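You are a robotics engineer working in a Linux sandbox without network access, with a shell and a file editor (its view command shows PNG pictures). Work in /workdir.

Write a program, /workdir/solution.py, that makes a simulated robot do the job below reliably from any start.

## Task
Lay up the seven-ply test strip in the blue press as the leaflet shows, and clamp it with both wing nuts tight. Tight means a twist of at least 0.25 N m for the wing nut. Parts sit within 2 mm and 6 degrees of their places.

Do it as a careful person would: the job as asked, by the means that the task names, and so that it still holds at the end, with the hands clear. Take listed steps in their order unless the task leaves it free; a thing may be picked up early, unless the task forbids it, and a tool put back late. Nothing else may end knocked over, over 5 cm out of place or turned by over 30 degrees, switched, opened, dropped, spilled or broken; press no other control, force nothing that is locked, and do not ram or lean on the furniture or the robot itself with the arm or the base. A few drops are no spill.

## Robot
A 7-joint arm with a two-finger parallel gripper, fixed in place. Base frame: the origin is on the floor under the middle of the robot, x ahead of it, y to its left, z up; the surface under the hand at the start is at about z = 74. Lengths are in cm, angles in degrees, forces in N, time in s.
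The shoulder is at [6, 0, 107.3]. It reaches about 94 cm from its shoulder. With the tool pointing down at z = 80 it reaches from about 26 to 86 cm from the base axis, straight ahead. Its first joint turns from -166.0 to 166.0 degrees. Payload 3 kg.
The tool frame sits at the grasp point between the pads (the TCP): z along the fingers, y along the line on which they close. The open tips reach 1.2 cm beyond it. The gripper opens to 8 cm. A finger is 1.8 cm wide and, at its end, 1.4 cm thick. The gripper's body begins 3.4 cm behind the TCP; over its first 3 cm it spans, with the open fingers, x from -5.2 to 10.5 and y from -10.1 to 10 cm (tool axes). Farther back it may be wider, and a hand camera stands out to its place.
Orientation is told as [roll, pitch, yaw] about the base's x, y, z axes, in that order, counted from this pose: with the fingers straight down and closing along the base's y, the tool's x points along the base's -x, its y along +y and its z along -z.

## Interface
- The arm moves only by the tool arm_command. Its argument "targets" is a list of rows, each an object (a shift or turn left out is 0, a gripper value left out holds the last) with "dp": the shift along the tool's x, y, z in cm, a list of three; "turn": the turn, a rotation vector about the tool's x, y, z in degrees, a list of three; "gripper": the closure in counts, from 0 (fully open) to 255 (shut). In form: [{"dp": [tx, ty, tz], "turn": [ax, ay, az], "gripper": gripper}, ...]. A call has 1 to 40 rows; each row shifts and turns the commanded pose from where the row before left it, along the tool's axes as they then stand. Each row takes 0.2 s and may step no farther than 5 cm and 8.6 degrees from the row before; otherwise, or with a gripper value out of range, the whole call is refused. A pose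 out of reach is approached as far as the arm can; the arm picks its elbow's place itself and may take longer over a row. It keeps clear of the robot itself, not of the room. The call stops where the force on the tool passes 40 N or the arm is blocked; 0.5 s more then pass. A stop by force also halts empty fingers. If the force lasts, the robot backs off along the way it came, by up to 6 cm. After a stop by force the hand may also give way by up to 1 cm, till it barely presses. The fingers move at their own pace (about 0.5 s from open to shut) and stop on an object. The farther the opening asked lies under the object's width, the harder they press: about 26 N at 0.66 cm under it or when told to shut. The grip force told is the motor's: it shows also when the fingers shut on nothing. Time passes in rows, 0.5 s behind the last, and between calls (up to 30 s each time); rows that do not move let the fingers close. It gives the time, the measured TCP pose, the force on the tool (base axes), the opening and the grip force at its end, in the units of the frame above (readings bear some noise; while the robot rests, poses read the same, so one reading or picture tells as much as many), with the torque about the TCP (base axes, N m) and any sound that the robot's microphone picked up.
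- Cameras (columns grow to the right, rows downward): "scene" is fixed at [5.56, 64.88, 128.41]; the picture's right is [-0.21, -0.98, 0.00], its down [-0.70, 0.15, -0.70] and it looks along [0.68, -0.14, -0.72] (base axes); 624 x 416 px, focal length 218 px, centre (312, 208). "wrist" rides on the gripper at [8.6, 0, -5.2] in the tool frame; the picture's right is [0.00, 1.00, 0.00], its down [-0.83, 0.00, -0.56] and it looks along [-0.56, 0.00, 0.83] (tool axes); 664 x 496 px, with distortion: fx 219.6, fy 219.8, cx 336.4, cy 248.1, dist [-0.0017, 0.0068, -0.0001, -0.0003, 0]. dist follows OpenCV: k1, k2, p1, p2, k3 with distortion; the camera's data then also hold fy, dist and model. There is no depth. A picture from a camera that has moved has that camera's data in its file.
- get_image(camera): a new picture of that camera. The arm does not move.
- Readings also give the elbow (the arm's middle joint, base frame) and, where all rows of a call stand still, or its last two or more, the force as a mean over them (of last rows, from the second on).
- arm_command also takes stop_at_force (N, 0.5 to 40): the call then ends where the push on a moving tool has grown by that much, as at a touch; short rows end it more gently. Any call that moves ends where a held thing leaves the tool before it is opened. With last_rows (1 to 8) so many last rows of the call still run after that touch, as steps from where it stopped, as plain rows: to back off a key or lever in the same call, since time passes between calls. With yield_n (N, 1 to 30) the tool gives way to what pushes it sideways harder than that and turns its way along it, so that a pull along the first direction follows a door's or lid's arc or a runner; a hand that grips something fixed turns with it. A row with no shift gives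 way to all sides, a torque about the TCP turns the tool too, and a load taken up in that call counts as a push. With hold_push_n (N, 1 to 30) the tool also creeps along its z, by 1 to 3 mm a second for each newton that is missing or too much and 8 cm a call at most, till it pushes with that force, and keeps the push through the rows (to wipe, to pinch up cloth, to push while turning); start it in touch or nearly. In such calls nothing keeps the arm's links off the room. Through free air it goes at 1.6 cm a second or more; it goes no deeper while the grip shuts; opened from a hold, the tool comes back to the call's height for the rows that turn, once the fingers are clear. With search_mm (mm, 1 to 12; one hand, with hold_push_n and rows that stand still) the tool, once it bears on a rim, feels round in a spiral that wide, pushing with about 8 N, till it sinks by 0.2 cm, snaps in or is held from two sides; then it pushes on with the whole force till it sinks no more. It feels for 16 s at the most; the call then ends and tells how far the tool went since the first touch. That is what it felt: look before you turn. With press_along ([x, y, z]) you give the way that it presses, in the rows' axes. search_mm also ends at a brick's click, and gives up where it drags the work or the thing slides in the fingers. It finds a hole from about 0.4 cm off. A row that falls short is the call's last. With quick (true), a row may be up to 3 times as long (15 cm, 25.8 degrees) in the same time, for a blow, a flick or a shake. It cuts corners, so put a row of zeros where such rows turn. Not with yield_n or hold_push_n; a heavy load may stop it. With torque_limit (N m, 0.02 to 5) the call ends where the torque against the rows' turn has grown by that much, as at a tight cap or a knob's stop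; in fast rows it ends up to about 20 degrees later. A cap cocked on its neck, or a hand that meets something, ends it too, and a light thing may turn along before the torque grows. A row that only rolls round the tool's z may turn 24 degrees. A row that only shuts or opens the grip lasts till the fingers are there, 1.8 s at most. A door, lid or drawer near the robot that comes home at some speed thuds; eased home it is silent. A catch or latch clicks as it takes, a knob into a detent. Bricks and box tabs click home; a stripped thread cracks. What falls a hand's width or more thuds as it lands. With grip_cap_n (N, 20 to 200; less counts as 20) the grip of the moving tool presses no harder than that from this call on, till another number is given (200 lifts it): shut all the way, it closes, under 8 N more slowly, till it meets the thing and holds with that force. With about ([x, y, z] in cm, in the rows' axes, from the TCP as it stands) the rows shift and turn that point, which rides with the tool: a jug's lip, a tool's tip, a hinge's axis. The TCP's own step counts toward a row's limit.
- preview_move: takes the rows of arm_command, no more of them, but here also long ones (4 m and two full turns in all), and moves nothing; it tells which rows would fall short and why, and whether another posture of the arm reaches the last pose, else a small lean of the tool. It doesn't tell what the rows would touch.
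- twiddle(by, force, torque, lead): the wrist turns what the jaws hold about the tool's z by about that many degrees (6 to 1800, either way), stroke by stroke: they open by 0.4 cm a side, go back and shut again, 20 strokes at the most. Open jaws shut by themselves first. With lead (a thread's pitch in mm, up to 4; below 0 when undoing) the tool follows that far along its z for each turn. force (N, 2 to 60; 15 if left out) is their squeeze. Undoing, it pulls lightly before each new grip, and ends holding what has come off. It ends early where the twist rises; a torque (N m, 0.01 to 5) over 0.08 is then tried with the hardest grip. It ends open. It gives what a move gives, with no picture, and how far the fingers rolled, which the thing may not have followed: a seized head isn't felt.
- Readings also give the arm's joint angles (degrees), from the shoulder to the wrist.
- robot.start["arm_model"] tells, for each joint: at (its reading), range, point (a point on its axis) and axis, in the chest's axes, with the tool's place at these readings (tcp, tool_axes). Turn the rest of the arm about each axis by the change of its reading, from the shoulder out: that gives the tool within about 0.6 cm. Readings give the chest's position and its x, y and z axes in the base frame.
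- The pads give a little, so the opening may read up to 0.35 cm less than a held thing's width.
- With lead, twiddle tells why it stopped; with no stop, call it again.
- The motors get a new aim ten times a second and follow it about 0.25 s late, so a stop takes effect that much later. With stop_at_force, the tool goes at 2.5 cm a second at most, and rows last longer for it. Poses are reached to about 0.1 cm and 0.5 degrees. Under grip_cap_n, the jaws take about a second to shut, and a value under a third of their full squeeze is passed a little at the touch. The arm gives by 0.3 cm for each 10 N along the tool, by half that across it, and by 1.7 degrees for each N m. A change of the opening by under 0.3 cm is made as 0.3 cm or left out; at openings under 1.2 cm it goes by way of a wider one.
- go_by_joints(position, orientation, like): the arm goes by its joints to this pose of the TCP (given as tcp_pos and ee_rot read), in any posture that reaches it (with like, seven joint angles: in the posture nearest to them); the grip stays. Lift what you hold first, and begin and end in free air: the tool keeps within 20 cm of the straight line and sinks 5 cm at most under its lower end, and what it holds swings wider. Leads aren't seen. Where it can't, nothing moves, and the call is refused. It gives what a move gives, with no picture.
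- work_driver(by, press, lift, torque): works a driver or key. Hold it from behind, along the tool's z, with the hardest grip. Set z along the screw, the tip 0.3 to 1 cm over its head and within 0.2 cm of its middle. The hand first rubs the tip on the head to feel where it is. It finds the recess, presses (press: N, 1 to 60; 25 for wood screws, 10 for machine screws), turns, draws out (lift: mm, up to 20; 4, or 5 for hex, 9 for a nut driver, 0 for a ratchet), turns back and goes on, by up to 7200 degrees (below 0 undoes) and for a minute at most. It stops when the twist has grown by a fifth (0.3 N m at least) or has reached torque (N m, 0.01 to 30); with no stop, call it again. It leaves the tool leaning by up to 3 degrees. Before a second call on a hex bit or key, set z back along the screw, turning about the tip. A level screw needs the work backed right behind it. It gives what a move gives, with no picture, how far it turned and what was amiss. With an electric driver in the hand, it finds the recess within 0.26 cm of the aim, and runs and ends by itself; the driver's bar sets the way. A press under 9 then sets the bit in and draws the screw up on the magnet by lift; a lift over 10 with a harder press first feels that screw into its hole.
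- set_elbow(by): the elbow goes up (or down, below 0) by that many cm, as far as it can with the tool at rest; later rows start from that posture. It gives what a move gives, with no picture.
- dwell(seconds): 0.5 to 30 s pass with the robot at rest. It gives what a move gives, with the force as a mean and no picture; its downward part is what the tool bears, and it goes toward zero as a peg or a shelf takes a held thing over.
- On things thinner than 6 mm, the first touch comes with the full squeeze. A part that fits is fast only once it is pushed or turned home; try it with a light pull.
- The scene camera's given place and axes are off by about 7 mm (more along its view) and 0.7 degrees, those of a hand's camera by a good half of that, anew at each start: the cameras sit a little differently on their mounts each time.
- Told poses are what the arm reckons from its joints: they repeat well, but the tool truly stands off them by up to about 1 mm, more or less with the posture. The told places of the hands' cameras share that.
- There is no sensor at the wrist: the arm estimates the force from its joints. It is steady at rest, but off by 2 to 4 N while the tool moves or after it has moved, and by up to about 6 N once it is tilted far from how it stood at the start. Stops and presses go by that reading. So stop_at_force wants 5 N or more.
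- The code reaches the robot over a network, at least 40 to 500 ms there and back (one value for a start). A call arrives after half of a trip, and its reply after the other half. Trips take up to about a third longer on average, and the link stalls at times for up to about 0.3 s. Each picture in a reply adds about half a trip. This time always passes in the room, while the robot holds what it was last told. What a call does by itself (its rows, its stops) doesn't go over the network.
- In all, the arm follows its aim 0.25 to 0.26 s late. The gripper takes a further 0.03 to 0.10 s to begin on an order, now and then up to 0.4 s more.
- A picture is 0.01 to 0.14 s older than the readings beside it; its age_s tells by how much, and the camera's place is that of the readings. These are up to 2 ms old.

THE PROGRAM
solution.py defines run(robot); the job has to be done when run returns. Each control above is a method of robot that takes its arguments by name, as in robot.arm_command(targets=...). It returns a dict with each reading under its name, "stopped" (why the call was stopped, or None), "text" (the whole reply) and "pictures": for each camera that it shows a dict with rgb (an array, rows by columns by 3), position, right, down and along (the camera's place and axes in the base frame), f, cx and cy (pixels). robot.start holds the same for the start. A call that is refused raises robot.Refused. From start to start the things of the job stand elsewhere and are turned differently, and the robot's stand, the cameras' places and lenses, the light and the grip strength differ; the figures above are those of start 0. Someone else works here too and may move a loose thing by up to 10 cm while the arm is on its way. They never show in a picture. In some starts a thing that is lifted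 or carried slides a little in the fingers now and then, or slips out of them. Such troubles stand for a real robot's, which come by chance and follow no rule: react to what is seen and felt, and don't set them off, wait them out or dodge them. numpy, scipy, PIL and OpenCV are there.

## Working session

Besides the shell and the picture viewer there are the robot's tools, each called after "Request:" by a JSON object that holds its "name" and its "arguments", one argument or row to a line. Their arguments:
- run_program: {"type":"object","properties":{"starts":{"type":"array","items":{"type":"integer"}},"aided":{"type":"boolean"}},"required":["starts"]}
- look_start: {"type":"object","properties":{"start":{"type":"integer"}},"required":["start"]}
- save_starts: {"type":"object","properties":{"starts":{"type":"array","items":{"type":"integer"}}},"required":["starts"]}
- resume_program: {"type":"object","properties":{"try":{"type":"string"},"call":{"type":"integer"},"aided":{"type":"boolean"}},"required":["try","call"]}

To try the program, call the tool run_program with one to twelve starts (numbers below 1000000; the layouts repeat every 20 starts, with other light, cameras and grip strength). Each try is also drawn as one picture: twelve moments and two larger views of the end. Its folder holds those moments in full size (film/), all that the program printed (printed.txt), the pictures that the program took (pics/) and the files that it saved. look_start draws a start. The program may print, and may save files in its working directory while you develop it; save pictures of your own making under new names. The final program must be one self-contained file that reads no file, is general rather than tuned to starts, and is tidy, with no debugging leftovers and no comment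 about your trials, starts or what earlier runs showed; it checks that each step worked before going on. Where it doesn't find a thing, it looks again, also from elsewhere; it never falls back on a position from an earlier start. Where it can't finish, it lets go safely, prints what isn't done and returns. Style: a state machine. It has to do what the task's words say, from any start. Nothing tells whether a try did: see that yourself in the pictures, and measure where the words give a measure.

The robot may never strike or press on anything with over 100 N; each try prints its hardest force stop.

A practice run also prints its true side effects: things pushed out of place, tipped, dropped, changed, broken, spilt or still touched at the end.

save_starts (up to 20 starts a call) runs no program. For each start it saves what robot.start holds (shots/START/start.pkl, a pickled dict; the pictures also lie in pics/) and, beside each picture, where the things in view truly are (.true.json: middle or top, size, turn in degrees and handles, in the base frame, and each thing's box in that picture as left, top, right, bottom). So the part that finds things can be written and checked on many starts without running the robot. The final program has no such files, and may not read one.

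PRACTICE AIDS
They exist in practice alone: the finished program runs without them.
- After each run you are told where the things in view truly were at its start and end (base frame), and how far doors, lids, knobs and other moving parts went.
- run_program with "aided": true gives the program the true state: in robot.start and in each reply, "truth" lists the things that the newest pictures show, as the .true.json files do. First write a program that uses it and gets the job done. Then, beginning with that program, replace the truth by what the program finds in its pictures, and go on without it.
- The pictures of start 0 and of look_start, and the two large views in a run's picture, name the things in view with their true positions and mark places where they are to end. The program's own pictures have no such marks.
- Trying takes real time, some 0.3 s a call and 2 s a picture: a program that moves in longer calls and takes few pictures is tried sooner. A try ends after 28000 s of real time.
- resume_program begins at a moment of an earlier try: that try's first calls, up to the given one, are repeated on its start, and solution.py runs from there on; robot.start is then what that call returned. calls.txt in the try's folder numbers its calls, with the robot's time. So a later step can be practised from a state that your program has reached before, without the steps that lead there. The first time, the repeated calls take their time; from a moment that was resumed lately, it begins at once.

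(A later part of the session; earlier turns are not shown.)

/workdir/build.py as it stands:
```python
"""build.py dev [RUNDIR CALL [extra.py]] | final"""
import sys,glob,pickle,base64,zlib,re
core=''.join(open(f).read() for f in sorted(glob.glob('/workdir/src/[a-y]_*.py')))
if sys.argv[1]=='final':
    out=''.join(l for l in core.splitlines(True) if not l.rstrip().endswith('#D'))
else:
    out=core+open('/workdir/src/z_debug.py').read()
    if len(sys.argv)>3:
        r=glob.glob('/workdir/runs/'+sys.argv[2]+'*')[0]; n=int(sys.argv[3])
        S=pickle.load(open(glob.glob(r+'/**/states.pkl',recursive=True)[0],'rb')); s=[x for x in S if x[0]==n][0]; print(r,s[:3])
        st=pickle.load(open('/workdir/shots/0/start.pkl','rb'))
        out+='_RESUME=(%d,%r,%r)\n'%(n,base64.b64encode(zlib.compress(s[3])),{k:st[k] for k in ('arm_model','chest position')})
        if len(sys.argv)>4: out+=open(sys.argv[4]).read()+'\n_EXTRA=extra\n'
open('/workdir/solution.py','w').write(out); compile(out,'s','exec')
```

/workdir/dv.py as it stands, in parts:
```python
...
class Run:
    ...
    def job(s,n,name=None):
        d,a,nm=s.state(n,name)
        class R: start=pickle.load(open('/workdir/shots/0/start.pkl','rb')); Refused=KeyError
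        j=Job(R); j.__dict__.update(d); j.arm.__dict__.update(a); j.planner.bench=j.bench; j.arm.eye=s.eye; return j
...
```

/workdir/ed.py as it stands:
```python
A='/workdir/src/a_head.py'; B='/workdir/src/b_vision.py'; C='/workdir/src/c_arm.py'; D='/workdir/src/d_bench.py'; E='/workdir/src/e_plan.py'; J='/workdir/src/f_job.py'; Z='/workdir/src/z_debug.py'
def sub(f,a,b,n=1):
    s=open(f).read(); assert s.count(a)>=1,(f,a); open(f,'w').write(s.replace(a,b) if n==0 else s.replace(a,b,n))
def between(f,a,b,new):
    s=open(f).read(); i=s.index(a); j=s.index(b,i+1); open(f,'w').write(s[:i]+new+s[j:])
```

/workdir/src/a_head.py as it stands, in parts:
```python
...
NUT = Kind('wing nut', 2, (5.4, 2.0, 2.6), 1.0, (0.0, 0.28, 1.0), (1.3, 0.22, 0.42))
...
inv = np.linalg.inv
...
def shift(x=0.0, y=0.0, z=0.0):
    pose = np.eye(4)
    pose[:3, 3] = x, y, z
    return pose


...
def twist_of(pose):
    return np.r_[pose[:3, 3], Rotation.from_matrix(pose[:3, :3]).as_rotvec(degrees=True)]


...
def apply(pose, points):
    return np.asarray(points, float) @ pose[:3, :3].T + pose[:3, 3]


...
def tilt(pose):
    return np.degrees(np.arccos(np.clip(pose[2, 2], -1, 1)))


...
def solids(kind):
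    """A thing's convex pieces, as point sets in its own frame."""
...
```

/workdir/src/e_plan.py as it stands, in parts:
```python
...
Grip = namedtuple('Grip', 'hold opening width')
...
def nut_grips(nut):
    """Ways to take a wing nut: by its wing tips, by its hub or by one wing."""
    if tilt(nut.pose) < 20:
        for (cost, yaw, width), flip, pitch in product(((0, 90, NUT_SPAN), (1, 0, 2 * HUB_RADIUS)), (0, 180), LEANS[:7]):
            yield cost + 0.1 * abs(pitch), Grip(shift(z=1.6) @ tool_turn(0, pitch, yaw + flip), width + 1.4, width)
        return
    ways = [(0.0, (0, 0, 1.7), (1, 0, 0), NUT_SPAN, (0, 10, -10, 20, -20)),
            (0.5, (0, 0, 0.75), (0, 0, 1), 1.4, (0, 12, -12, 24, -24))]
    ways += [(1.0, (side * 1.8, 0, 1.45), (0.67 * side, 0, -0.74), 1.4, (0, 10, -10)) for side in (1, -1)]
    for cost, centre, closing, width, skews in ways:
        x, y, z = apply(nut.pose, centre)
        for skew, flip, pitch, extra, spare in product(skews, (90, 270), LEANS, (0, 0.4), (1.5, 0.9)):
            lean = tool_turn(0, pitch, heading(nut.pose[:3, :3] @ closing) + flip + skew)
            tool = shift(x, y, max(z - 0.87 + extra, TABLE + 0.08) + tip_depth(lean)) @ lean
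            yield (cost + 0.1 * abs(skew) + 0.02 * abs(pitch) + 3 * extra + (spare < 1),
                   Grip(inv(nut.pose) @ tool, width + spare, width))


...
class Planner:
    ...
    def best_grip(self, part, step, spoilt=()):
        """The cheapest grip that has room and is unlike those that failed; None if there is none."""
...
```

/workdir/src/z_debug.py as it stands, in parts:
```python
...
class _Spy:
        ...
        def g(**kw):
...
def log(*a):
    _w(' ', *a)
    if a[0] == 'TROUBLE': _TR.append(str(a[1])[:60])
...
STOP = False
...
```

View /workdir/v/m.png

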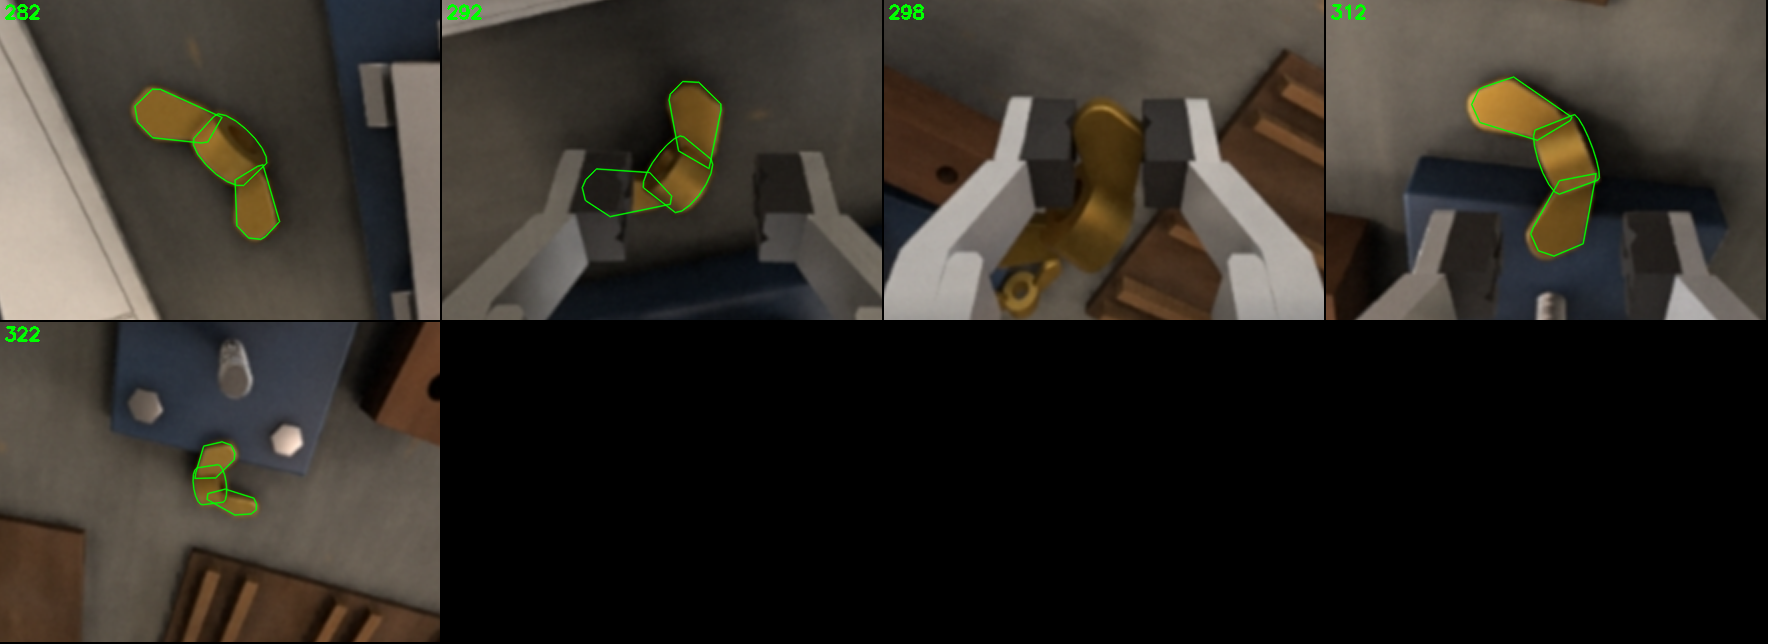

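```bash
cd /workdir && python - <<'EOF'
from ed import *
sub(E,'''    for cost, centre, closing, width, skews in ways:
''','''    hub, *wings = solids(NUT)
    skin = np.vstack([hub] + [np.linspace(wing, np.roll(wing, 2, 0), 8).reshape(-1, 3) for wing in wings])
    for cost, centre, closing, width, skews in ways:
''')
sub(E,'''            yield (cost + 0.1 * abs(skew) + 0.02 * abs(pitch) + 3 * extra + (spare < 1),
                   Grip(inv(nut.pose) @ tool, width + spare, width))
''','''            hold = inv(nut.pose) @ tool
            along, across, depth = apply(inv(hold), skin).T
            between = across[(abs(along) < 1.05) & (depth < 1.3)]
            if len(between) > 8:
                span, middle = np.ptp(between), (between.min() + between.max()) / 2
                yield (cost + 0.1 * abs(skew) + 0.02 * abs(pitch) + 3 * extra + (spare < 1) + 2 * max(span - width - 0.3, 0),
                       Grip(hold @ shift(0, middle), span + spare, (span + width) / 2))
''')
EOF
cat > t5.py <<'EOF'
from dv import *
for name,ns in (('012_start1',(287,307,327,425)),('012_start5',(315,385)),('012_start6',(285,380))):
    r=Run(name)
    for s in r.S:
        if s[1]=='choose':
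            j=r.job(s[0],'choose')
            p=j.part
            if p is not None and p.kind is NUT and p.examined and tilt(p.pose)>20:
                t=time.time(); g=j.planner.best_grip(p,j.step); print(name,s[0],g and (round(g.width,2),twist_of(inv(g.hold))[:3]),round(time.time()-t,1))
EOF
python t5.py 2>&1 | cut -c1-150; python build.py dev
```

```text
grip wing nut 12.73 (array([  67.07,   38.64,   75.49,   20.87,    5.64, -148.48]), np.float64(3.034853781936233))
012_start1 287 (np.float64(1.47), array([-2.35, -0.12, -0.19])) 3.3
grip wing nut 20.17 (array([ 37.6 ,  50.51,  75.46,   0.  ,  -0.  , -36.37]), np.float64(5.009281997790308))
012_start1 307 (np.float64(2.45), array([0.3 , 1.35, 0.38])) 1.4
grip wing nut inf None
012_start1 322 None 1.1
grip wing nut 16.69 (array([ 39.33,  50.01,  77.07, -37.21,  15.78, 129.78]), np.float64(3.1019690496131727))
012_start1 327 (np.float64(1.5), array([-2.82, -0.47,  0.78])) 1.8
grip wing nut inf None
012_start1 342 None 1.2
grip wing nut 17.94 (array([ 38.11,  51.19,  76.1 , -37.98,  15.02, 132.45]), np.float64(3.553945765736149))
012_start1 347 (np.float64(1.73), array([-0.88, -0.58,  0.85])) 1.8
grip wing nut 9.96 (array([ 33.42,  27.56,  75.58, -43.42,  22.42, 119.31]), np.float64(6.841242445040555))
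012_start1 425 (np.float64(5.32), array([ 0.95, -0.  ,  1.5 ])) 24.4
grip wing nut 11.57 (array([64.66, 18.51, 75.28,  0.  , -0.  , 19.93]), np.float64(3.081643205921686))
012_start5 314 (np.float64(1.49), array([-0.  , -0.76,  0.39])) 6.4
grip wing nut 9.35 (array([ 33.1 ,  27.3 ,  75.57, -41.76,  10.9 , 145.65]), np.float64(6.848129600821985))
012_start5 383 (np.float64(5.32), array([1.03, 0.  , 1.55])) 18.0
grip wing nut 11.37 (array([57.42, 37.46, 75.48, -7.77, 14.72, 55.27]), np.float64(6.8415604320709695))
012_start6 283 (np.float64(5.32), array([-1.78,  0.  ,  0.04])) 6.2
grip wing nut 7.6 (array([ 42.49,  11.44,  75.57,   9.75, -30.99,  33.99]), np.float64(6.84790689126212))
012_start6 377 (np.float64(5.32), array([-1.1 , -0.  ,  1.45])) 11.3
```

Request:
{"name": "run_program", "arguments": {
  "starts": [2,3,4,7,8,9,10,11,12,13,14,15]
}}

```text
start 2: the program ran to its end; ended at 1596 s after 834 calls; force stops 0; side effects: none; picture: runs/021_start2/film.png
truly, at the start (base frame, cm): face veneer middle [66.1, 3.9, 75.9], turned -49.0 degrees; crossband middle [9.0, 53.5, 76.0], turned -48.0 degrees; crossband middle [15.4, 47.0, 76.0], turned -45.0 degrees; crossband middle [21.9, 40.4, 76.0], turned -46.0 degrees; core veneer middle [72.1, 9.5, 75.9], turned -47.0 degrees; crossband middle [14.9, 59.3, 76.0], turned -43.0 degrees; crossband middle [21.3, 52.8, 76.0], turned -45.0 degrees; crossband middle [27.8, 46.3, 76.0], turned -45.0 degrees; core veneer middle [84.3, 20.4, 75.9], turned -48.0 degrees; crossband middle [20.7, 65.2, 76.0], turned -48.0 degrees; crossband middle [27.2, 58.7, 76.0], turned -47.0 degrees; crossband middle [33.7, 52.1, 76.0], turned -44.0 degrees; face veneer middle [78.0, 15.1, 75.9], turned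 -48.0 degrees; pressure plate middle [37.8, 25.7, 74.5], turned -48.0 degrees; clamp beam middle [47.1, 28.0, 75.5], turned -39.0 degrees; thick washer middle [22.5, 76.0, 75.8], turned -46.0 degrees
truly, at the end (base frame, cm): face veneer middle [52.7, 37.1, 75.9], turned -45.0 degrees; crossband middle [47.6, 42.1, 76.9], turned -45.0 degrees; crossband middle [47.6, 42.1, 76.3], turned -45.0 degrees; core veneer middle [52.7, 37.1, 76.6], turned -45.0 degrees; core veneer middle [52.7, 37.1, 77.2], turned -45.0 degrees; crossband middle [47.7, 42.1, 77.5], turned 135.0 degrees; face veneer middle [52.7, 37.1, 77.9], turned -45.0 degrees; pressure plate middle [52.7, 37.1, 78.5], turned -45.0 degrees; clamp beam middle [52.7, 37.1, 80.5], turned -45.0 degrees; thick washer middle [62.5, 27.3, 82.2], turned -92.0 degrees; thick washer middle [43.0, 46.9, 82.2], turned -67.0 degrees; wing nut middle [46.5, 63.6, 75.0], turned 124.0 degrees; wing nut middle [41.4, 22.9, 74.8], turned -18.0 degrees; nut board middle [29.3, 68.7, 74.8], turned -47.0 degrees; wide stick board middle [21.3, 52.8, 74.9], turned -45.0 degrees; leaflet middle [77.1, 55.1, 87.3], turned -42.0 degrees
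Not done: wing nut 1, wing nut 2, tightening the nuts.
laid 17 t 1596.1 ['the nut is not where it was', 'the nut is not where it was', 'the nut is not where it was', 'the nut is not where it was', 'the nut is not where it was', 'the nut is not where it was', 'the nut is not where it was', 'the nut is not where it was', 'the nut is not where it was', 'the nut is not where it was', 'the nut is not where it was']

start 3: the program ran to its end; ended at 896 s after 391 calls; force stops 0; side effects: none; picture: runs/021_start3/film.png
truly, at the start (base frame, cm): face veneer middle [42.3, -40.4, 75.9], turned -86.0 degrees; crossband middle [37.4, 39.7, 76.0], turned -90.0 degrees; crossband middle [37.7, 30.6, 76.0], turned -88.0 degrees; crossband middle [38.1, 21.4, 76.0], turned -89.0 degrees; core veneer middle [50.4, -39.5, 75.9], turned -84.0 degrees; crossband middle [45.7, 40.0, 76.0], turned -86.0 degrees; crossband middle [46.0, 30.9, 76.0], turned -87.0 degrees; crossband middle [46.4, 21.7, 76.0], turned -88.0 degrees; core veneer middle [66.8, -38.1, 75.9], turned -85.0 degrees; crossband middle [54.0, 40.3, 76.0], turned -90.0 degrees; crossband middle [54.3, 31.1, 76.0], turned -89.0 degrees; crossband middle [54.6, 22.0, 76.0], turned -86.0 degrees; face veneer middle [58.6, -38.6, 75.9], turned -85.0 degrees; pressure plate middle [41.3, 1.5, 74.5], turned -90.0 degrees; clamp beam middle [49.2, -2.4, 75.5], turned -89.0 degrees; wing nut middle [66.0, 12.7, 75.1], turned 9.0 degrees
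truly, at the end (base frame, cm): face veneer middle [58.5, -6.0, 75.9], turned -90.0 degrees; crossband middle [46.5, 21.6, 76.0], turned -88.0 degrees; core veneer middle [58.5, -6.0, 76.6], turned -90.0 degrees; crossband middle [58.6, 1.1, 77.3], turned -90.0 degrees; core veneer middle [66.8, -38.1, 75.9], turned -85.0 degrees; crossband middle [54.0, 40.3, 76.0], turned -90.0 degrees; crossband middle [54.3, 31.2, 76.0], turned -89.0 degrees; crossband middle [54.6, 22.0, 76.0], turned -86.0 degrees; face veneer middle [58.6, -38.6, 75.9], turned -85.0 degrees; pressure plate middle [41.3, 1.5, 74.5], turned -90.0 degrees; clamp beam middle [49.2, -2.4, 75.5], turned -89.0 degrees; thick washer middle [77.3, 39.3, 75.8], turned -84.0 degrees; thick washer middle [77.9, 33.5, 75.8], turned -84.0 degrees; wing nut middle [66.0, 12.7, 75.1], turned 9.0 degrees; wing nut middle [68.8, -13.6, 75.0], turned 73.0 degrees; wide stick board middle [46.0, 30.9, 74.9], turned -88.0 degrees
Not done: crossband 1 of ply 4, crossband 2 of ply 4, crossband 3 of ply 4, core veneer of ply 5, crossband 1 of ply 6, crossband 2 of ply 6, crossband 3 of ply 6, face veneer of ply 7, pressure plate, clamp beam, washer 1, washer 2, wing nut 1, wing nut 2, tightening the nuts.
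laid 5 t 895.5 ['the crossband is not where it was', 'the crossband 3 of ply 2 does not go in', 'the crossband 1 of ply 4 does not lie right', 'the crossband 1 of ply 4 does not lie right', 'no crossband can be taken', 'the crossband is not where it was', 'no crossband can be taken', 'the crossband 1 of ply 4 does not go in', 'the crossband 1 of ply 4 does not go in', 'the crossband 1 of ply 4 does not go in', 'the crossband 1 of ply 4 does not go in', 'the crossband 1 of ply 4 does not go in', 'the crossband 1 of ply 4 does not go in']

start 4: the program ran to its end; ended at 763 s after 257 calls; force stops 0; side effects: none; picture: runs/021_start4/film.png
truly, at the start (base frame, cm): face veneer middle [66.5, 7.9, 75.9], turned -62.0 degrees; crossband middle [11.0, 62.1, 76.0], turned -51.0 degrees; crossband middle [17.1, 55.2, 76.0], turned -49.0 degrees; crossband middle [23.2, 48.3, 76.0], turned -50.0 degrees; core veneer middle [73.6, 12.0, 75.9], turned -60.0 degrees; crossband middle [17.3, 67.6, 76.0], turned -46.0 degrees; crossband middle [23.4, 60.7, 76.0], turned -48.0 degrees; crossband middle [29.4, 53.7, 76.0], turned -49.0 degrees; core veneer middle [88.0, 19.9, 75.9], turned -61.0 degrees; crossband middle [23.5, 73.0, 76.0], turned -51.0 degrees; crossband middle [29.6, 66.1, 76.0], turned -50.0 degrees; crossband middle [35.7, 59.2, 76.0], turned -47.0 degrees; face veneer middle [80.7, 16.2, 75.9], turned -61.0 degrees; pressure plate middle [36.4, 33.4, 74.5], turned -41.0 degrees; clamp beam middle [49.1, 33.1, 75.5], turned -51.0 degrees; thick washer middle [29.9, 82.2, 75.8], turned -40.0 degrees
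truly, at the end (base frame, cm): crossband middle [51.2, 45.6, 76.9], turned -45.0 degrees; crossband middle [17.3, 67.6, 76.0], turned -46.0 degrees; crossband middle [56.1, 40.7, 76.9], turned -45.0 degrees; core veneer middle [88.0, 19.9, 75.9], turned -61.0 degrees; crossband middle [23.5, 73.0, 76.0], turned -51.0 degrees; crossband middle [29.6, 66.1, 76.0], turned -50.0 degrees; crossband middle [61.2, 35.6, 76.9], turned 135.0 degrees; face veneer middle [80.7, 16.2, 75.9], turned -61.0 degrees; pressure plate middle [36.4, 33.4, 74.5], turned -41.0 degrees; clamp beam middle [49.1, 33.1, 75.5], turned -51.0 degrees; thick washer middle [29.9, 82.2, 75.8], turned -40.0 degrees; thick washer middle [34.4, 78.4, 75.8], turned -40.0 degrees; wing nut middle [57.9, 55.3, 75.0], turned -97.0 degrees; wing nut middle [70.2, 45.0, 75.0], turned 37.0 degrees; long stick board middle [77.2, 14.0, 74.9], turned -61.0 degrees
Not done: core veneer of ply 5, crossband 1 of ply 6, crossband 2 of ply 6, crossband 3 of ply 6, face veneer of ply 7, pressure plate, clamp beam, washer 1, washer 2, wing nut 1, wing nut 2, tightening the nuts.
laid 8 t 762.9 ['no core veneer can be taken', 'no core veneer can be taken', 'no core veneer can be taken', 'no core veneer can be taken', 'no core veneer can be taken', 'no core veneer can be taken', 'no core veneer can be taken', 'no core veneer can be taken', 'no core veneer can be taken', 'no core veneer can be taken', 'no core veneer can be taken']

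start 7: the program ran to its end; ended at 1335 s after 694 calls; force stops 0; side effects: none; picture: runs/021_start7/film.png
truly, at the start (base frame, cm): face veneer middle [66.7, 2.0, 75.9], turned -38.0 degrees; crossband middle [2.1, 56.8, 76.0], turned -52.0 degrees; crossband middle [8.0, 49.7, 76.0], turned -50.0 degrees; crossband middle [14.0, 42.7, 76.0], turned -51.0 degrees; core veneer middle [71.6, 8.6, 75.9], turned -37.0 degrees; crossband middle [8.4, 62.1, 76.0], turned -47.0 degrees; crossband middle [14.4, 55.1, 76.0], turned -49.0 degrees; crossband middle [20.3, 48.1, 76.0], turned -50.0 degrees; core veneer middle [81.6, 21.6, 75.9], turned -38.0 degrees; crossband middle [14.7, 67.5, 76.0], turned -52.0 degrees; crossband middle [20.7, 60.5, 76.0], turned -51.0 degrees; crossband middle [26.6, 53.5, 76.0], turned -48.0 degrees; face veneer middle [76.4, 15.2, 75.9], turned -38.0 degrees; pressure plate middle [36.4, 18.2, 74.5], turned -42.0 degrees; clamp beam middle [35.8, 31.7, 75.5], turned -46.0 degrees; thick washer middle [19.1, 80.3, 75.8], turned -52.0 degrees
truly, at the end (base frame, cm): face veneer middle [45.6, 37.0, 75.9], turned -45.0 degrees; crossband middle [45.5, 37.2, 76.3], turned -45.0 degrees; core veneer middle [45.7, 37.1, 76.6], turned -45.0 degrees; crossband middle [45.5, 37.2, 76.9], turned -45.0 degrees; crossband middle [50.6, 32.1, 76.3], turned 135.0 degrees; core veneer middle [45.6, 37.1, 77.2], turned -45.0 degrees; crossband middle [50.6, 32.1, 77.5], turned 135.0 degrees; crossband middle [45.5, 37.2, 77.5], turned -45.0 degrees; crossband middle [50.6, 32.1, 76.9], turned -45.0 degrees; face veneer middle [45.6, 37.1, 77.9], turned -45.0 degrees; pressure plate middle [45.6, 37.1,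 78.5], turned -45.0 degrees; clamp beam middle [45.5, 37.1, 80.5], turned -45.0 degrees; thick washer middle [55.4, 27.3, 82.2], turned -94.0 degrees; wing nut middle [62.8, 8.9, 76.1], turned -60.0 degrees; long stick board middle [74.1, 11.8, 74.9], turned -38.0 degrees
Not done: wing nut 1, wing nut 2, tightening the nuts.
laid 17 t 1335.3 ['the core veneer is not where it was', 'the clamp beam is not where it was', 'the nut is not where it was', 'the nut is not where it was', 'the nut is not where it was', 'the nut is not where it was', 'the nut is not where it was', 'the nut is not where it was', 'the nut is not where it was', 'the nut is not where it was', 'the nut is not where it was', 'the nut is not where it was', 'the nut is not where it was']

start 8: the program ran to its end; ended at 888 s after 394 calls; force stops 0; side effects: none; picture: runs/021_start8/film.png
truly, at the start (base frame, cm): face veneer middle [48.3, 11.8, 75.9], turned -57.0 degrees; crossband middle [-4.2, 60.2, 76.0], turned -45.0 degrees; crossband middle [2.6, 54.0, 76.0], turned -43.0 degrees; crossband middle [9.4, 47.7, 76.0], turned -44.0 degrees; core veneer middle [55.0, 16.5, 75.9], turned -55.0 degrees; crossband middle [1.4, 66.3, 76.0], turned -40.0 degrees; crossband middle [8.2, 60.1, 76.0], turned -42.0 degrees; crossband middle [15.0, 53.9, 76.0], turned -42.0 degrees; core veneer middle [68.7, 25.5, 75.9], turned -56.0 degrees; crossband middle [7.0, 72.4, 76.0], turned -45.0 degrees; crossband middle [13.8, 66.2, 76.0], turned -44.0 degrees; crossband middle [20.6, 60.0, 76.0], turned -41.0 degrees; face veneer middle [61.7, 21.2, 75.9], turned -56.0 degrees; pressure plate middle [25.4, 31.2, 74.5], turned 139.0 degrees; clamp beam middle [30.2,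 36.4, 75.5], turned -44.0 degrees; thick washer middle [13.6, 79.5, 75.8], turned -46.0 degrees
truly, at the end (base frame, cm): crossband middle [7.0, 72.4, 76.0], turned -45.0 degrees; face veneer middle [61.7, 21.2, 75.9], turned -56.0 degrees; clamp beam middle [30.2, 36.4, 75.5], turned -44.0 degrees; thick washer middle [13.6, 79.5, 75.8], turned -46.0 degrees; thick washer middle [17.6, 75.3, 75.8], turned -46.0 degrees; wing nut middle [28.5, 83.2, 75.0], turned 140.0 degrees; wide stick board middle [8.2, 60.1, 74.9], turned -42.0 degrees; nut board middle [20.5, 72.3, 74.8], turned -46.0 degrees
Not done: crossband 2 of ply 6, crossband 3 of ply 6, face veneer of ply 7, pressure plate, clamp beam, washer 1, washer 2, wing nut 1, wing nut 2, tightening the nuts.
laid 10 t 888.0 ['the crossband 2 of ply 6 does not lie right', 'no crossband can be taken', 'no crossband can be taken', 'the crossband is not where it was', 'the crossband is not where it was', 'the crossband is not where it was', 'the crossband is not where it was', 'the crossband is not where it was', 'the crossband is not where it was', 'the crossband is not where it was', 'the crossband is not where it was']

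start 9: the program ran to its end; ended at 659 s after 346 calls; force stops 0; side effects: none; picture: runs/021_start9/film.png
truly, at the start (base frame, cm): face veneer middle [66.6, 7.5, 75.9], turned -52.0 degrees; crossband middle [1.7, 54.7, 76.0], turned -43.0 degrees; crossband middle [8.7, 48.7, 76.0], turned -41.0 degrees; crossband middle [15.7, 42.8, 76.0], turned -42.0 degrees; core veneer middle [72.9, 12.8, 75.9], turned -50.0 degrees; crossband middle [7.0, 61.0, 76.0], turned -38.0 degrees; crossband middle [14.0, 55.0, 76.0], turned -40.0 degrees; crossband middle [21.0, 49.1, 76.0], turned -40.0 degrees; core veneer middle [85.7, 23.0, 75.9], turned -51.0 degrees; crossband middle [12.4, 67.3, 76.0], turned -43.0 degrees; crossband middle [19.4, 61.4, 76.0], turned -42.0 degrees; crossband middle [26.4, 55.4, 76.0], turned -39.0 degrees; face veneer middle [79.2, 18.1, 75.9], turned -51.0 degrees; pressure plate middle [57.6, 40.0, 74.5], turned -51.0 degrees; clamp beam middle [34.1, 27.3, 75.5], turned -58.0 degrees; thick washer middle [16.7, 76.0, 75.8], turned -44.0 degrees
truly, at the end (base frame, cm): face veneer middle [45.6, 37.2, 75.9], turned -45.0 degrees; core veneer middle [45.6, 37.1, 76.6], turned -45.0 degrees; crossband middle [45.5, 37.2, 76.9], turned -45.0 degrees; crossband middle [50.6, 32.1, 76.3], turned 135.0 degrees; core veneer middle [45.6, 37.2, 77.2], turned -45.0 degrees; crossband middle [50.6, 32.1, 77.5], turned 135.0 degrees; crossband middle [50.6, 32.1, 76.9], turned 135.0 degrees; face veneer middle [45.6, 37.1, 77.9], turned -45.0 degrees; pressure plate middle [57.6, 40.0, 74.5], turned -51.0 degrees; clamp beam middle [34.1, 27.3, 75.5], turned -58.0 degrees; thick washer middle [16.7, 76.0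, 75.8], turned -44.0 degrees; thick washer middle [20.8, 72.0, 75.8], turned -44.0 degrees; wing nut middle [44.0, 52.4, 75.0], turned 15.0 degrees; wing nut middle [36.9, 70.4, 75.0], turned -144.0 degrees; leaflet middle [62.2, 57.7, 87.3], turned -43.0 degrees; long stick board middle [76.1, 15.3, 74.9], turned -51.0 degrees
Not done: pressure plate, clamp beam, washer 1, washer 2, wing nut 1, wing nut 2, tightening the nuts.
laid 13 t 659.1 ['no pressure plate can be taken', 'no pressure plate can be taken', 'no pressure plate can be taken', 'no pressure plate can be taken', 'no pressure plate can be taken', 'no pressure plate can be taken', 'no pressure plate can be taken', 'no pressure plate can be taken', 'no pressure plate can be taken', 'no pressure plate can be taken', 'no pressure plate can be taken']

start 10: the program ran to its end; ended at 1367 s after 676 calls; force stops 0; side effects: none; picture: runs/021_start10/film.png
truly, at the start (base frame, cm): face veneer middle [54.7, 11.0, 75.9], turned -57.0 degrees; crossband middle [-1.5, 64.4, 76.0], turned -41.0 degrees; crossband middle [5.7, 58.6, 76.0], turned -39.0 degrees; crossband middle [12.9, 52.8, 76.0], turned -40.0 degrees; core veneer middle [61.5, 15.6, 75.9], turned -56.0 degrees; crossband middle [3.7, 70.8, 76.0], turned -36.0 degrees; crossband middle [10.9, 65.1, 76.0], turned -38.0 degrees; crossband middle [18.1, 59.3, 76.0], turned -39.0 degrees; core veneer middle [75.3, 24.6, 75.9], turned -57.0 degrees; crossband middle [8.9, 77.3, 76.0], turned -41.0 degrees; crossband middle [16.1, 71.5, 76.0], turned -40.0 degrees; crossband middle [23.3, 65.8, 76.0], turned -37.0 degrees; face veneer middle [68.3, 20.3, 75.9], turned -57.0 degrees; pressure plate middle [30.5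, 34.6, 74.5], turned -51.0 degrees; clamp beam middle [38.0, 37.8, 75.5], turned -45.0 degrees; thick washer middle [21.9, 78.8, 75.8], turned -47.0 degrees
truly, at the end (base frame, cm): crossband middle [40.7, 49.2, 77.6], turned -45.0 degrees; crossband middle [45.6, 44.3, 76.9], turned -45.0 degrees; crossband middle [45.6, 44.3, 77.6], turned -45.0 degrees; pressure plate middle [45.7, 44.2, 78.5], turned -45.0 degrees; clamp beam middle [45.7, 44.2, 80.5], turned -45.0 degrees; thick washer middle [35.9, 54.0, 82.2], turned -62.0 degrees; wing nut middle [55.4, 34.4, 83.7], turned 110.0 degrees; wing nut middle [35.9, 53.9, 83.7], turned 25.0 degrees; nut board middle [24.7, 75.8, 74.8], turned -47.0 degrees; wide stick board middle [10.9, 65.1, 74.9], turned -39.0 degrees; leaflet middle [69.7, 59.9, 87.3], turned -52.0 degrees
laid 19 t 1367.3 ['the core veneer of ply 3 does not lie right', 'no pressure plate can be taken']

start 11: the program ran to its end; ended at 634 s after 406 calls; force stops 0; side effects: none; picture: runs/021_start11/film.png
truly, at the start (base frame, cm): face veneer middle [58.5, -1.0, 75.9], turned -46.0 degrees; crossband middle [1.8, 54.3, 76.0], turned -49.0 degrees; crossband middle [8.1, 47.6, 76.0], turned -47.0 degrees; crossband middle [14.4, 40.9, 76.0], turned -48.0 degrees; core veneer middle [64.2, 4.9, 75.9], turned -44.0 degrees; crossband middle [7.9, 60.0, 76.0], turned -45.0 degrees; crossband middle [14.2, 53.3, 76.0], turned -46.0 degrees; crossband middle [20.4, 46.5, 76.0], turned -47.0 degrees; core veneer middle [75.9, 16.4, 75.9], turned -45.0 degrees; crossband middle [14.0, 65.7, 76.0], turned -49.0 degrees; crossband middle [20.2, 58.9, 76.0], turned -49.0 degrees; crossband middle [26.5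, 52.2, 76.0], turned -45.0 degrees; face veneer middle [69.9, 10.8, 75.9], turned -45.0 degrees; pressure plate middle [40.2, 16.2, 74.5], turned -52.0 degrees; clamp beam middle [38.2, 29.2, 75.5], turned -46.0 degrees; thick washer middle [15.2, 77.3, 75.8], turned -37.0 degrees
truly, at the end (base frame, cm): core veneer middle [45.6, 37.1, 76.6], turned -45.0 degrees; core veneer middle [45.6, 37.1, 77.2], turned -45.0 degrees; face veneer middle [45.6, 37.1, 77.9], turned -45.0 degrees; pressure plate middle [45.6, 37.1, 78.5], turned -45.0 degrees; clamp beam middle [45.7, 37.2, 80.5], turned -45.0 degrees; thick washer middle [55.4, 27.4, 82.2], turned -83.0 degrees; thick washer middle [35.8, 46.9, 82.2], turned -52.0 degrees; wing nut middle [35.0, 76.3, 75.0], turned 105.0 degrees; wing nut middle [35.9, 46.9, 84.6], turned -15.0 degrees; wide stick board middle [14.2, 53.3, 74.9], turned -47.0 degrees; nut board middle [23.2, 71.3, 74.8], turned -37.0 degrees; leaflet middle [73.2, 49.3, 87.3], turned -26.0 degrees
Not done: wing nut 2, tightening the nuts.
laid 18 t 634.1 ['there is no clear way', 'there is no clear way', 'there is no clear way', 'there is no clear way', 'there is no clear way', 'there is no clear way', 'there is no clear way', 'there is no clear way', 'there is no clear way', 'there is no clear way', 'there is no clear way']

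start 12: the program ran to its end; ended at 1244 s after 625 calls; force stops 0; side effects: none; picture: runs/021_start12/film.png
truly, at the start (base frame, cm): face veneer middle [53.5, 7.7, 75.9], turned -49.0 degrees; crossband middle [3.2, 62.7, 76.0], turned -49.0 degrees; crossband middle [9.5, 56.0, 76.0], turned -47.0 degrees; crossband middle [15.8, 49.3, 76.0], turned -48.0 degrees; core veneer middle [59.5, 13.2, 75.9], turned -47.0 degrees; crossband middle [9.3, 68.4, 76.0], turned -44.0 degrees; crossband middle [15.5, 61.7, 76.0], turned -46.0 degrees; crossband middle [21.8, 54.9, 76.0], turned -47.0 degrees; core veneer middle [71.8, 24.1, 75.9], turned -48.0 degrees; crossband middle [15.3, 74.0, 76.0], turned -49.0 degrees; crossband middle [21.6, 67.3, 76.0], turned -48.0 degrees; crossband middle [27.9, 60.6, 76.0], turned -45.0 degrees; face veneer middle [65.5, 18.8, 75.9], turned -48.0 degrees; pressure plate middle [36.2, 26.3, 74.5], turned -49.0 degrees; clamp beam middle [38.5, 36.2, 75.5], turned -44.0 degrees; thick washer middle [25.9, 82.7, 75.8], turned -24.0 degrees
truly, at the end (base frame, cm): face veneer middle [45.6, 44.2, 75.9], turned -45.0 degrees; crossband middle [45.5, 44.2, 76.3], turned -45.0 degrees; crossband middle [40.6, 49.2, 76.3], turned -45.0 degrees; core veneer middle [45.6, 44.2, 76.6], turned -45.0 degrees; core veneer middle [45.6, 44.2, 77.2], turned -45.0 degrees; face veneer middle [45.6, 44.2, 77.9], turned -45.0 degrees; pressure plate middle [45.6, 44.2, 78.5], turned -45.0 degrees; clamp beam middle [45.7, 44.2, 80.5], turned -45.0 degrees; thick washer middle [55.4, 34.5, 82.2], turned -71.0 degrees; thick washer middle [35.9, 53.9, 82.2], turned -40.0 degrees; wing nut middle [35.9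, 54.0, 83.7], turned 53.0 degrees; wing nut middle [55.4, 34.4, 83.7], turned 60.0 degrees; wide stick board middle [15.5, 61.7, 74.9], turned -47.0 degrees; leaflet middle [65.9, 56.9, 87.3], turned -37.0 degrees; nut board middle [35.1, 78.7, 74.8], turned -24.0 degrees
laid 19 t 1243.8 []

start 13: the program ran to its end; ended at 1423 s after 524 calls; force stops 0; side effects: none; picture: runs/021_start13/film.png
truly, at the start (base frame, cm): face veneer middle [61.8, -1.8, 75.9], turned -64.0 degrees; crossband middle [3.1, 54.0, 76.0], turned -51.0 degrees; crossband middle [9.2, 47.1, 76.0], turned -49.0 degrees; crossband middle [15.3, 40.2, 76.0], turned -50.0 degrees; core veneer middle [69.1, 1.9, 75.9], turned -63.0 degrees; crossband middle [9.4, 59.5, 76.0], turned -46.0 degrees; crossband middle [15.4, 52.6, 76.0], turned -48.0 degrees; crossband middle [21.5, 45.7, 76.0], turned -49.0 degrees; core veneer middle [83.8, 9.2, 75.9], turned -64.0 degrees; crossband middle [15.6, 65.0, 76.0], turned -51.0 degrees; crossband middle [21.7, 58.1, 76.0], turned -50.0 degrees; crossband middle [27.7, 51.2, 76.0], turned -47.0 degrees; face veneer middle [76.3, 5.8, 75.9], turned -64.0 degrees; pressure plate middle [41.3, 13.8, 74.5], turned -39.0 degrees; clamp beam middle [40.0, 28.1, 75.5], turned -42.0 degrees; thick washer middle [20.3, 74.0, 75.8], turned -32.0 degrees
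truly, at the end (base frame, cm): face veneer middle [49.1, 33.6, 75.9], turned -45.0 degrees; crossband middle [44.1, 38.6, 76.9], turned -45.0 degrees; crossband middle [49.0, 33.6, 76.3], turned -45.0 degrees; core veneer middle [49.1, 33.6, 76.6], turned -45.0 degrees; crossband middle [9.4, 59.5, 76.0], turned -46.0 degrees; crossband middle [49.1, 33.7, 76.9], turned -45.0 degrees; crossband middle [54.2, 28.6, 76.3], turned 135.0 degrees; core veneer middle [49.1, 33.6, 77.2], turned -45.0 degrees; crossband middle [15.6, 65.0, 76.0], turned -51.0 degrees; crossband middle [21.7, 58.1, 76.0], turned -50.0 degrees; crossband middle [54.1, 28.5, 76.9], turned 135.0 degrees; face veneer middle [76.3, 5.8, 75.9], turned -64.0 degrees; pressure plate middle [41.3, 13.8, 74.5], turned -39.0 degrees; clamp beam middle [40.0, 28.1, 75.5], turned -42.0 degrees; thick washer middle [20.3, 74.0, 75.8], turned -32.0 degrees; thick washer middle [25.3, 71.0, 75.8], turned -32.0 degrees
Not done: core veneer of ply 5, crossband 1 of ply 6, crossband 2 of ply 6, crossband 3 of ply 6, face veneer of ply 7, pressure plate, clamp beam, washer 1, washer 2, wing nut 1, wing nut 2, tightening the nuts.
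laid 8 t 1423.2 ['the core veneer of ply 5 does not lie right', 'no core veneer can be taken', 'the core veneer is not where it was', 'no core veneer can be taken', 'no core veneer can be taken', 'no core veneer can be taken', 'no core veneer can be taken', 'no core veneer can be taken', 'no core veneer can be taken', 'the core veneer is not where it was', 'no core veneer can be taken']

start 14: the program ran to its end; ended at 449 s after 233 calls; force stops 0; side effects: none; picture: runs/021_start14/film.png
truly, at the start (base frame, cm): face veneer middle [55.0, 4.4, 75.9], turned -51.0 degrees; crossband middle [-1.0, 55.9, 76.0], turned -43.0 degrees; crossband middle [6.0, 50.0, 76.0], turned -40.0 degrees; crossband middle [13.0, 44.1, 76.0], turned -41.0 degrees; core veneer middle [61.2, 9.7, 75.9], turned -49.0 degrees; crossband middle [4.3, 62.3, 76.0], turned -38.0 degrees; crossband middle [11.4, 56.3, 76.0], turned -40.0 degrees; crossband middle [18.4, 50.4, 76.0], turned -40.0 degrees; core veneer middle [73.8, 20.2, 75.9], turned -50.0 degrees; crossband middle [9.7, 68.6, 76.0], turned -43.0 degrees; crossband middle [16.7, 62.7, 76.0], turned -42.0 degrees; crossband middle [23.8, 56.8, 76.0], turned -39.0 degrees; face veneer middle [67.4, 15.2, 75.9], turned -50.0 degrees; pressure plate middle [29.7, 22.5, 74.5], turned -51.0 degrees; clamp beam middle [35.7, 28.4, 75.5], turned 131.0 degrees; wing nut middle [3.5, 76.0, 75.0], turned 6.0 degrees
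truly, at the end (base frame, cm): face veneer middle [42.1, 40.7, 75.9], turned -45.0 degrees; crossband middle [-1.0, 55.9, 76.0], turned -43.0 degrees; crossband middle [42.0, 40.7, 76.3], turned -45.0 degrees; crossband middle [37.1, 45.7, 76.3], turned -45.0 degrees; core veneer middle [61.2, 9.7, 75.9], turned -49.0 degrees; crossband middle [4.3, 62.3, 76.0], turned -38.0 degrees; crossband middle [47.1, 35.6, 77.0], turned 135.0 degrees; core veneer middle [73.8, 20.2, 75.9], turned -50.0 degrees; crossband middle [9.7, 68.6, 76.0], turned -43.0 degrees; crossband middle [16.7, 62.7, 76.0], turned -42.0 degrees; crossband middle [47.0, 35.7, 76.6], turned -45.0 degrees; face veneer middle [67.4, 15.2, 75.9], turned -50.0 degrees; pressure plate middle [29.7, 22.5, 74.5], turned -51.0 degrees; clamp beam middle [35.7, 28.4, 75.5], turned 131.0 degrees; wing nut middle [3.5, 76.0, 75.0], turned 6.0 degrees; leaflet middle [62.9, 56.5, 87.3], turned -52.0 degrees
Not done: crossband 3 of ply 2, core veneer of ply 3, crossband 1 of ply 4, crossband 2 of ply 4, crossband 3 of ply 4, core veneer of ply 5, crossband 1 of ply 6, crossband 2 of ply 6, crossband 3 of ply 6, face veneer of ply 7, pressure plate, clamp beam, washer 1, washer 2, wing nut 1, wing nut 2, tightening the nuts.
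laid 3 t 449.0 ['the crossband is not where it was', 'the crossband 3 of ply 2 does not lie right', 'no crossband can be taken', 'no crossband can be taken', 'the crossband 3 of ply 2 does not go in', 'the crossband 3 of ply 2 does not go in', 'the crossband 3 of ply 2 does not go in', 'the crossband 3 of ply 2 does not go in', 'the crossband 3 of ply 2 does not lie right', 'no crossband can be taken', 'the crossband 3 of ply 2 does not lie right']

start 15: the program ran to its end; ended at 876 s after 434 calls; force stops 0; side effects: none; picture: runs/021_start15/film.png
truly, at the start (base frame, cm): face veneer middle [61.2, 8.3, 75.9], turned -55.0 degrees; crossband middle [-0.2, 60.2, 76.0], turned -47.0 degrees; crossband middle [6.4, 53.8, 76.0], turned -44.0 degrees; crossband middle [13.0, 47.4, 76.0], turned -45.0 degrees; core veneer middle [67.8, 13.1, 75.9], turned -54.0 degrees; crossband middle [5.5, 66.2, 76.0], turned -42.0 degrees; crossband middle [12.1, 59.7, 76.0], turned -44.0 degrees; crossband middle [18.7, 53.3, 76.0], turned -44.0 degrees; core veneer middle [81.2, 22.6, 75.9], turned -55.0 degrees; crossband middle [11.3, 72.1, 76.0], turned -47.0 degrees; crossband middle [17.9, 65.7, 76.0], turned -46.0 degrees; crossband middle [24.5, 59.3, 76.0], turned -43.0 degrees; face veneer middle [74.4, 18.1, 75.9], turned -55.0 degrees; pressure plate middle [26.9, 30.1, 74.5], turned 136.0 degrees; clamp beam middle [33.7, 37.6, 75.5], turned -46.0 degrees; thick washer middle [15.9, 78.1, 75.8], turned -45.0 degrees
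truly, at the end (base frame, cm): crossband middle [37.0, 45.6, 77.6], turned -45.0 degrees; core veneer middle [42.1, 40.6, 77.2], turned -45.0 degrees; crossband middle [42.2, 40.6, 77.9], turned -45.0 degrees; crossband middle [42.0, 40.8, 77.6], turned -45.0 degrees; face veneer middle [74.4, 18.1, 75.9], turned -55.0 degrees; pressure plate middle [26.9, 30.1, 74.5], turned 136.0 degrees; clamp beam middle [33.7, 37.6, 75.5], turned -46.0 degrees; thick washer middle [15.9, 78.1, 75.8], turned -45.0 degrees; thick washer middle [20.0, 74.0, 75.8], turned -45.0 degrees; wing nut middle [22.8, 83.6, 75.0], turned 27.0 degrees; wing nut middle [42.8, 56.0, 75.0], turned -180.0 degrees; leaflet middle [64.2, 60.4, 87.3], turned -45.0 degrees; wide stick board middle [12.1, 59.7, 74.9], turned -44.0 degrees; nut board middle [23.0, 71.1, 74.8], turned -45.0 degrees
Not done: crossband 2 of ply 6, crossband 3 of ply 6, face veneer of ply 7, pressure plate, clamp beam, washer 1, washer 2, wing nut 1, wing nut 2, tightening the nuts.
laid 10 t 875.8 ['the face veneer of ply 1 does not go in', 'the face veneer of ply 1 does not go in', 'the crossband 2 of ply 6 does not lie right', 'the grip missed the crossband', 'the crossband is not where it was', 'the crossband 2 of ply 6 does not lie right', 'the crossband is not where it was', 'the crossband is not where it was', 'the crossband is not where it was', 'the crossband is not where it was', 'the crossband is not where it was', 'the crossband is not where it was', 'the crossband is not where it was']
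```

```bash
cd /workdir; cat > lg.sh <<'EOF'
#!/bin/bash
# lg.sh RUN PATTERN BEFORE AFTER [nth] : compact log round the nth match
f=runs/$1/log.txt; n=$(grep -n -E "$2" $f | sed -n "${5:-1}p" | cut -d: -f1)
grep -vn '^   view' $f | awk -F: -v a=$((n-$3)) -v b=$((n+$4)) '$1>=a && $1<=b' | cut -d: -f2- | sed -E 's/ T=\[[^]]*\]//; s/joints allow.*//; s/mean force.*//; s/STOP stopped in (row [0-9]+).*/STOP \1/; s/np.float64//g' | grep -v ' pic$' | cut -c1-${W:-175}
EOF
chmod +x lg.sh; for s in 10 13 8 15 3 14; do echo "--- $s"; grep -B1 -E 'TROUBLE.*lie right' runs/021_start$s/log.txt | grep placed | head -2 | cut -c1-170; done; echo; ./lg.sh 021_start3 'lie right' 32 0
```

```text
--- 10
  placed core veneer of ply 3 [ 0.05 -0.01 -0.12  0.07  1.47  0.05] [(15, 0.6), (40, 0.9), (15, 0.4), (40, 0.95), (0, 0)]
--- 13
  placed core veneer of ply 5 [-0.01 -0.03 -0.09  0.03  0.66  0.02] [(15, 1.0), (40, 0.93), (15, 0.87), (40, 0.97), (0, 0)]
--- 8
  placed crossband 2 of ply 6 [-0.18 -0.01  0.01 -0.02  0.04  0.01] [(15, 1.0), (21, 1.0), (0, 0), (21, 1.0), (0, 0)]
--- 15
  placed crossband 2 of ply 6 [-0.18 -0.06 -0.02 -0.06  0.19 -0.14] [(15, 0.93), (21, 0.95), (0, 0), (21, 1.0), (0, 0)]
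  placed crossband 2 of ply 6 [-0.21 -0.04  0.2  -0.18  0.58  0.05] [(15, 1.0), (21, 1.0), (0, 0), (21, 1.0), (0, 0)]
--- 3
  placed crossband 1 of ply 4 [-0.33 -0.03 -0.07  0.22  1.15 -0.1 ] [(15, 0.53), (21, 0.81), (0, 0), (21, 0.95), (0, 0)]
  placed crossband 1 of ply 4 [-0.24 -0.02  0.16  0.02  1.39 -0.24] [(15, 0.73), (21, 0.81), (0, 0), (21, 0.9), (0, 0)]
--- 14
  placed crossband 3 of ply 2 [-0.03 -0.04 -0.    0.    0.07  0.1 ] [(15, 0.07), (21, 0.81), (0, 0), (21, 0.71), (0, 0)]
  placed crossband 3 of ply 2 [ 0.24  0.09  0.26  0.03 -0.71 -0.2 ] [(15, 0.2), (21, 0.86), (0, 0), (21, 0.0), (0, 0)]

  locate [45.81 39.94 76.16 -0.81 -0.59 94.42] 1.0 [(15, 1.0), (21, 1.0), (0, 0), (21, 1.0), (0, 0)]
   #144 arm t=272 p=[45.8, 39.94, 79.93] r=[0.1, -0.2, 94.5] F=[1.2, -1.6, 2.4] w=6.56 g=0  
  locate [45.8  39.98 76.12 -0.26  0.56 94.58] 1.0 [(30, 1.0), (42, 1.0), (0, 0), (42, 1.0), (0, 0)]
== grasp [5 laid] after call 145 t=272 cpu=68
   #146 arm t=274 p=[45.81, 39.92, 76.42] r=[0.1, -0.2, 94.5] F=[2.2, 1.8, 2.2] w=6.56 g=0  
   #147 arm t=276 p=[45.81, 39.92, 76.43] r=[0.1, -0.2, 94.4] F=[2.3, 1.8, 2.3] w=5.07 g=44  
   #148 arm t=278 p=[45.79, 39.92, 87.59] r=[0.2, -0.2, 94.4] F=[1.2, -0.9, -0.3] w=5.07 g=44  
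== carry [5 laid] after call 148 t=278 cpu=68
   #149 go_ t=281 p=[58.65, 1.01, 87.61] r=[0.2, -0.2, 89.5] F=[2.5, -1.4, 0.8] w=5.07 g=44  
  in hand [-0.09 -0.02  0.01  0.08  0.08 -0.19] 0.9 [(15, 1.0), (2, 1.0), (30, 0.8), (2, 1.0), (0, 0)]
== lay [5 laid] after call 150 t=281 cpu=68
   #151 arm t=283 p=[58.61, 0.45, 80.71] r=[0.2, -0.2, 89.5] F=[2.6, -0.3, 0.1] w=5.07 g=44  
   #152 arm t=285 p=[58.55, 0.46, 78.12] r=[0.3, -0.2, 89.6] F=[-0.9, -1.4, 0.7] w=5.07 g=44  
  let go [ 6.69  0.05  1.94  0.2   0.08 -0.16]
== butt [5 laid] after call 152 t=285 cpu=68
   #153 arm t=286 p=[58.56, 0.46, 78.13] r=[0.2, -0.2, 89.6] F=[0.9, -0.7, 1.1] w=5.58 g=0  
   #154 arm t=288 p=[58.54, 0.47, 78.11] r=[0.3, -0.2, 89.6] F=[0.9, -0.7, 1.0] w=5.07 g=44  
   #155 arm t=291 p=[58.57, 0.94, 78.12] r=[0.3, -0.2, 89.6] F=[1.2, -3.8, 0.7] w=5.07 g=44 STOP row 8
  butted [ 7.17  0.03  1.94  0.2   0.08 -0.16]
== release [5 laid] after call 155 t=291 cpu=68
   #156 arm t=292 p=[58.56, 0.94, 78.12] r=[0.3, -0.2, 89.6] F=[1.2, -2.9, 0.6] w=6.17 g=0  
   #157 arm t=293 p=[58.5, 0.94, 87.63] r=[0.2, -0.2, 89.6] F=[2.6, -2.2, -2.7] w=6.17 g=0  
== inspect [5 laid] after call 157 t=293 cpu=68
  placed crossband 1 of ply 4 [-0.33 -0.03 -0.07  0.22  1.15 -0.1 ] [(15, 0.53), (21, 0.81), (0, 0), (21, 0.95), (0, 0)]
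  TROUBLE the crossband 1 of ply 4 does not lie right
```

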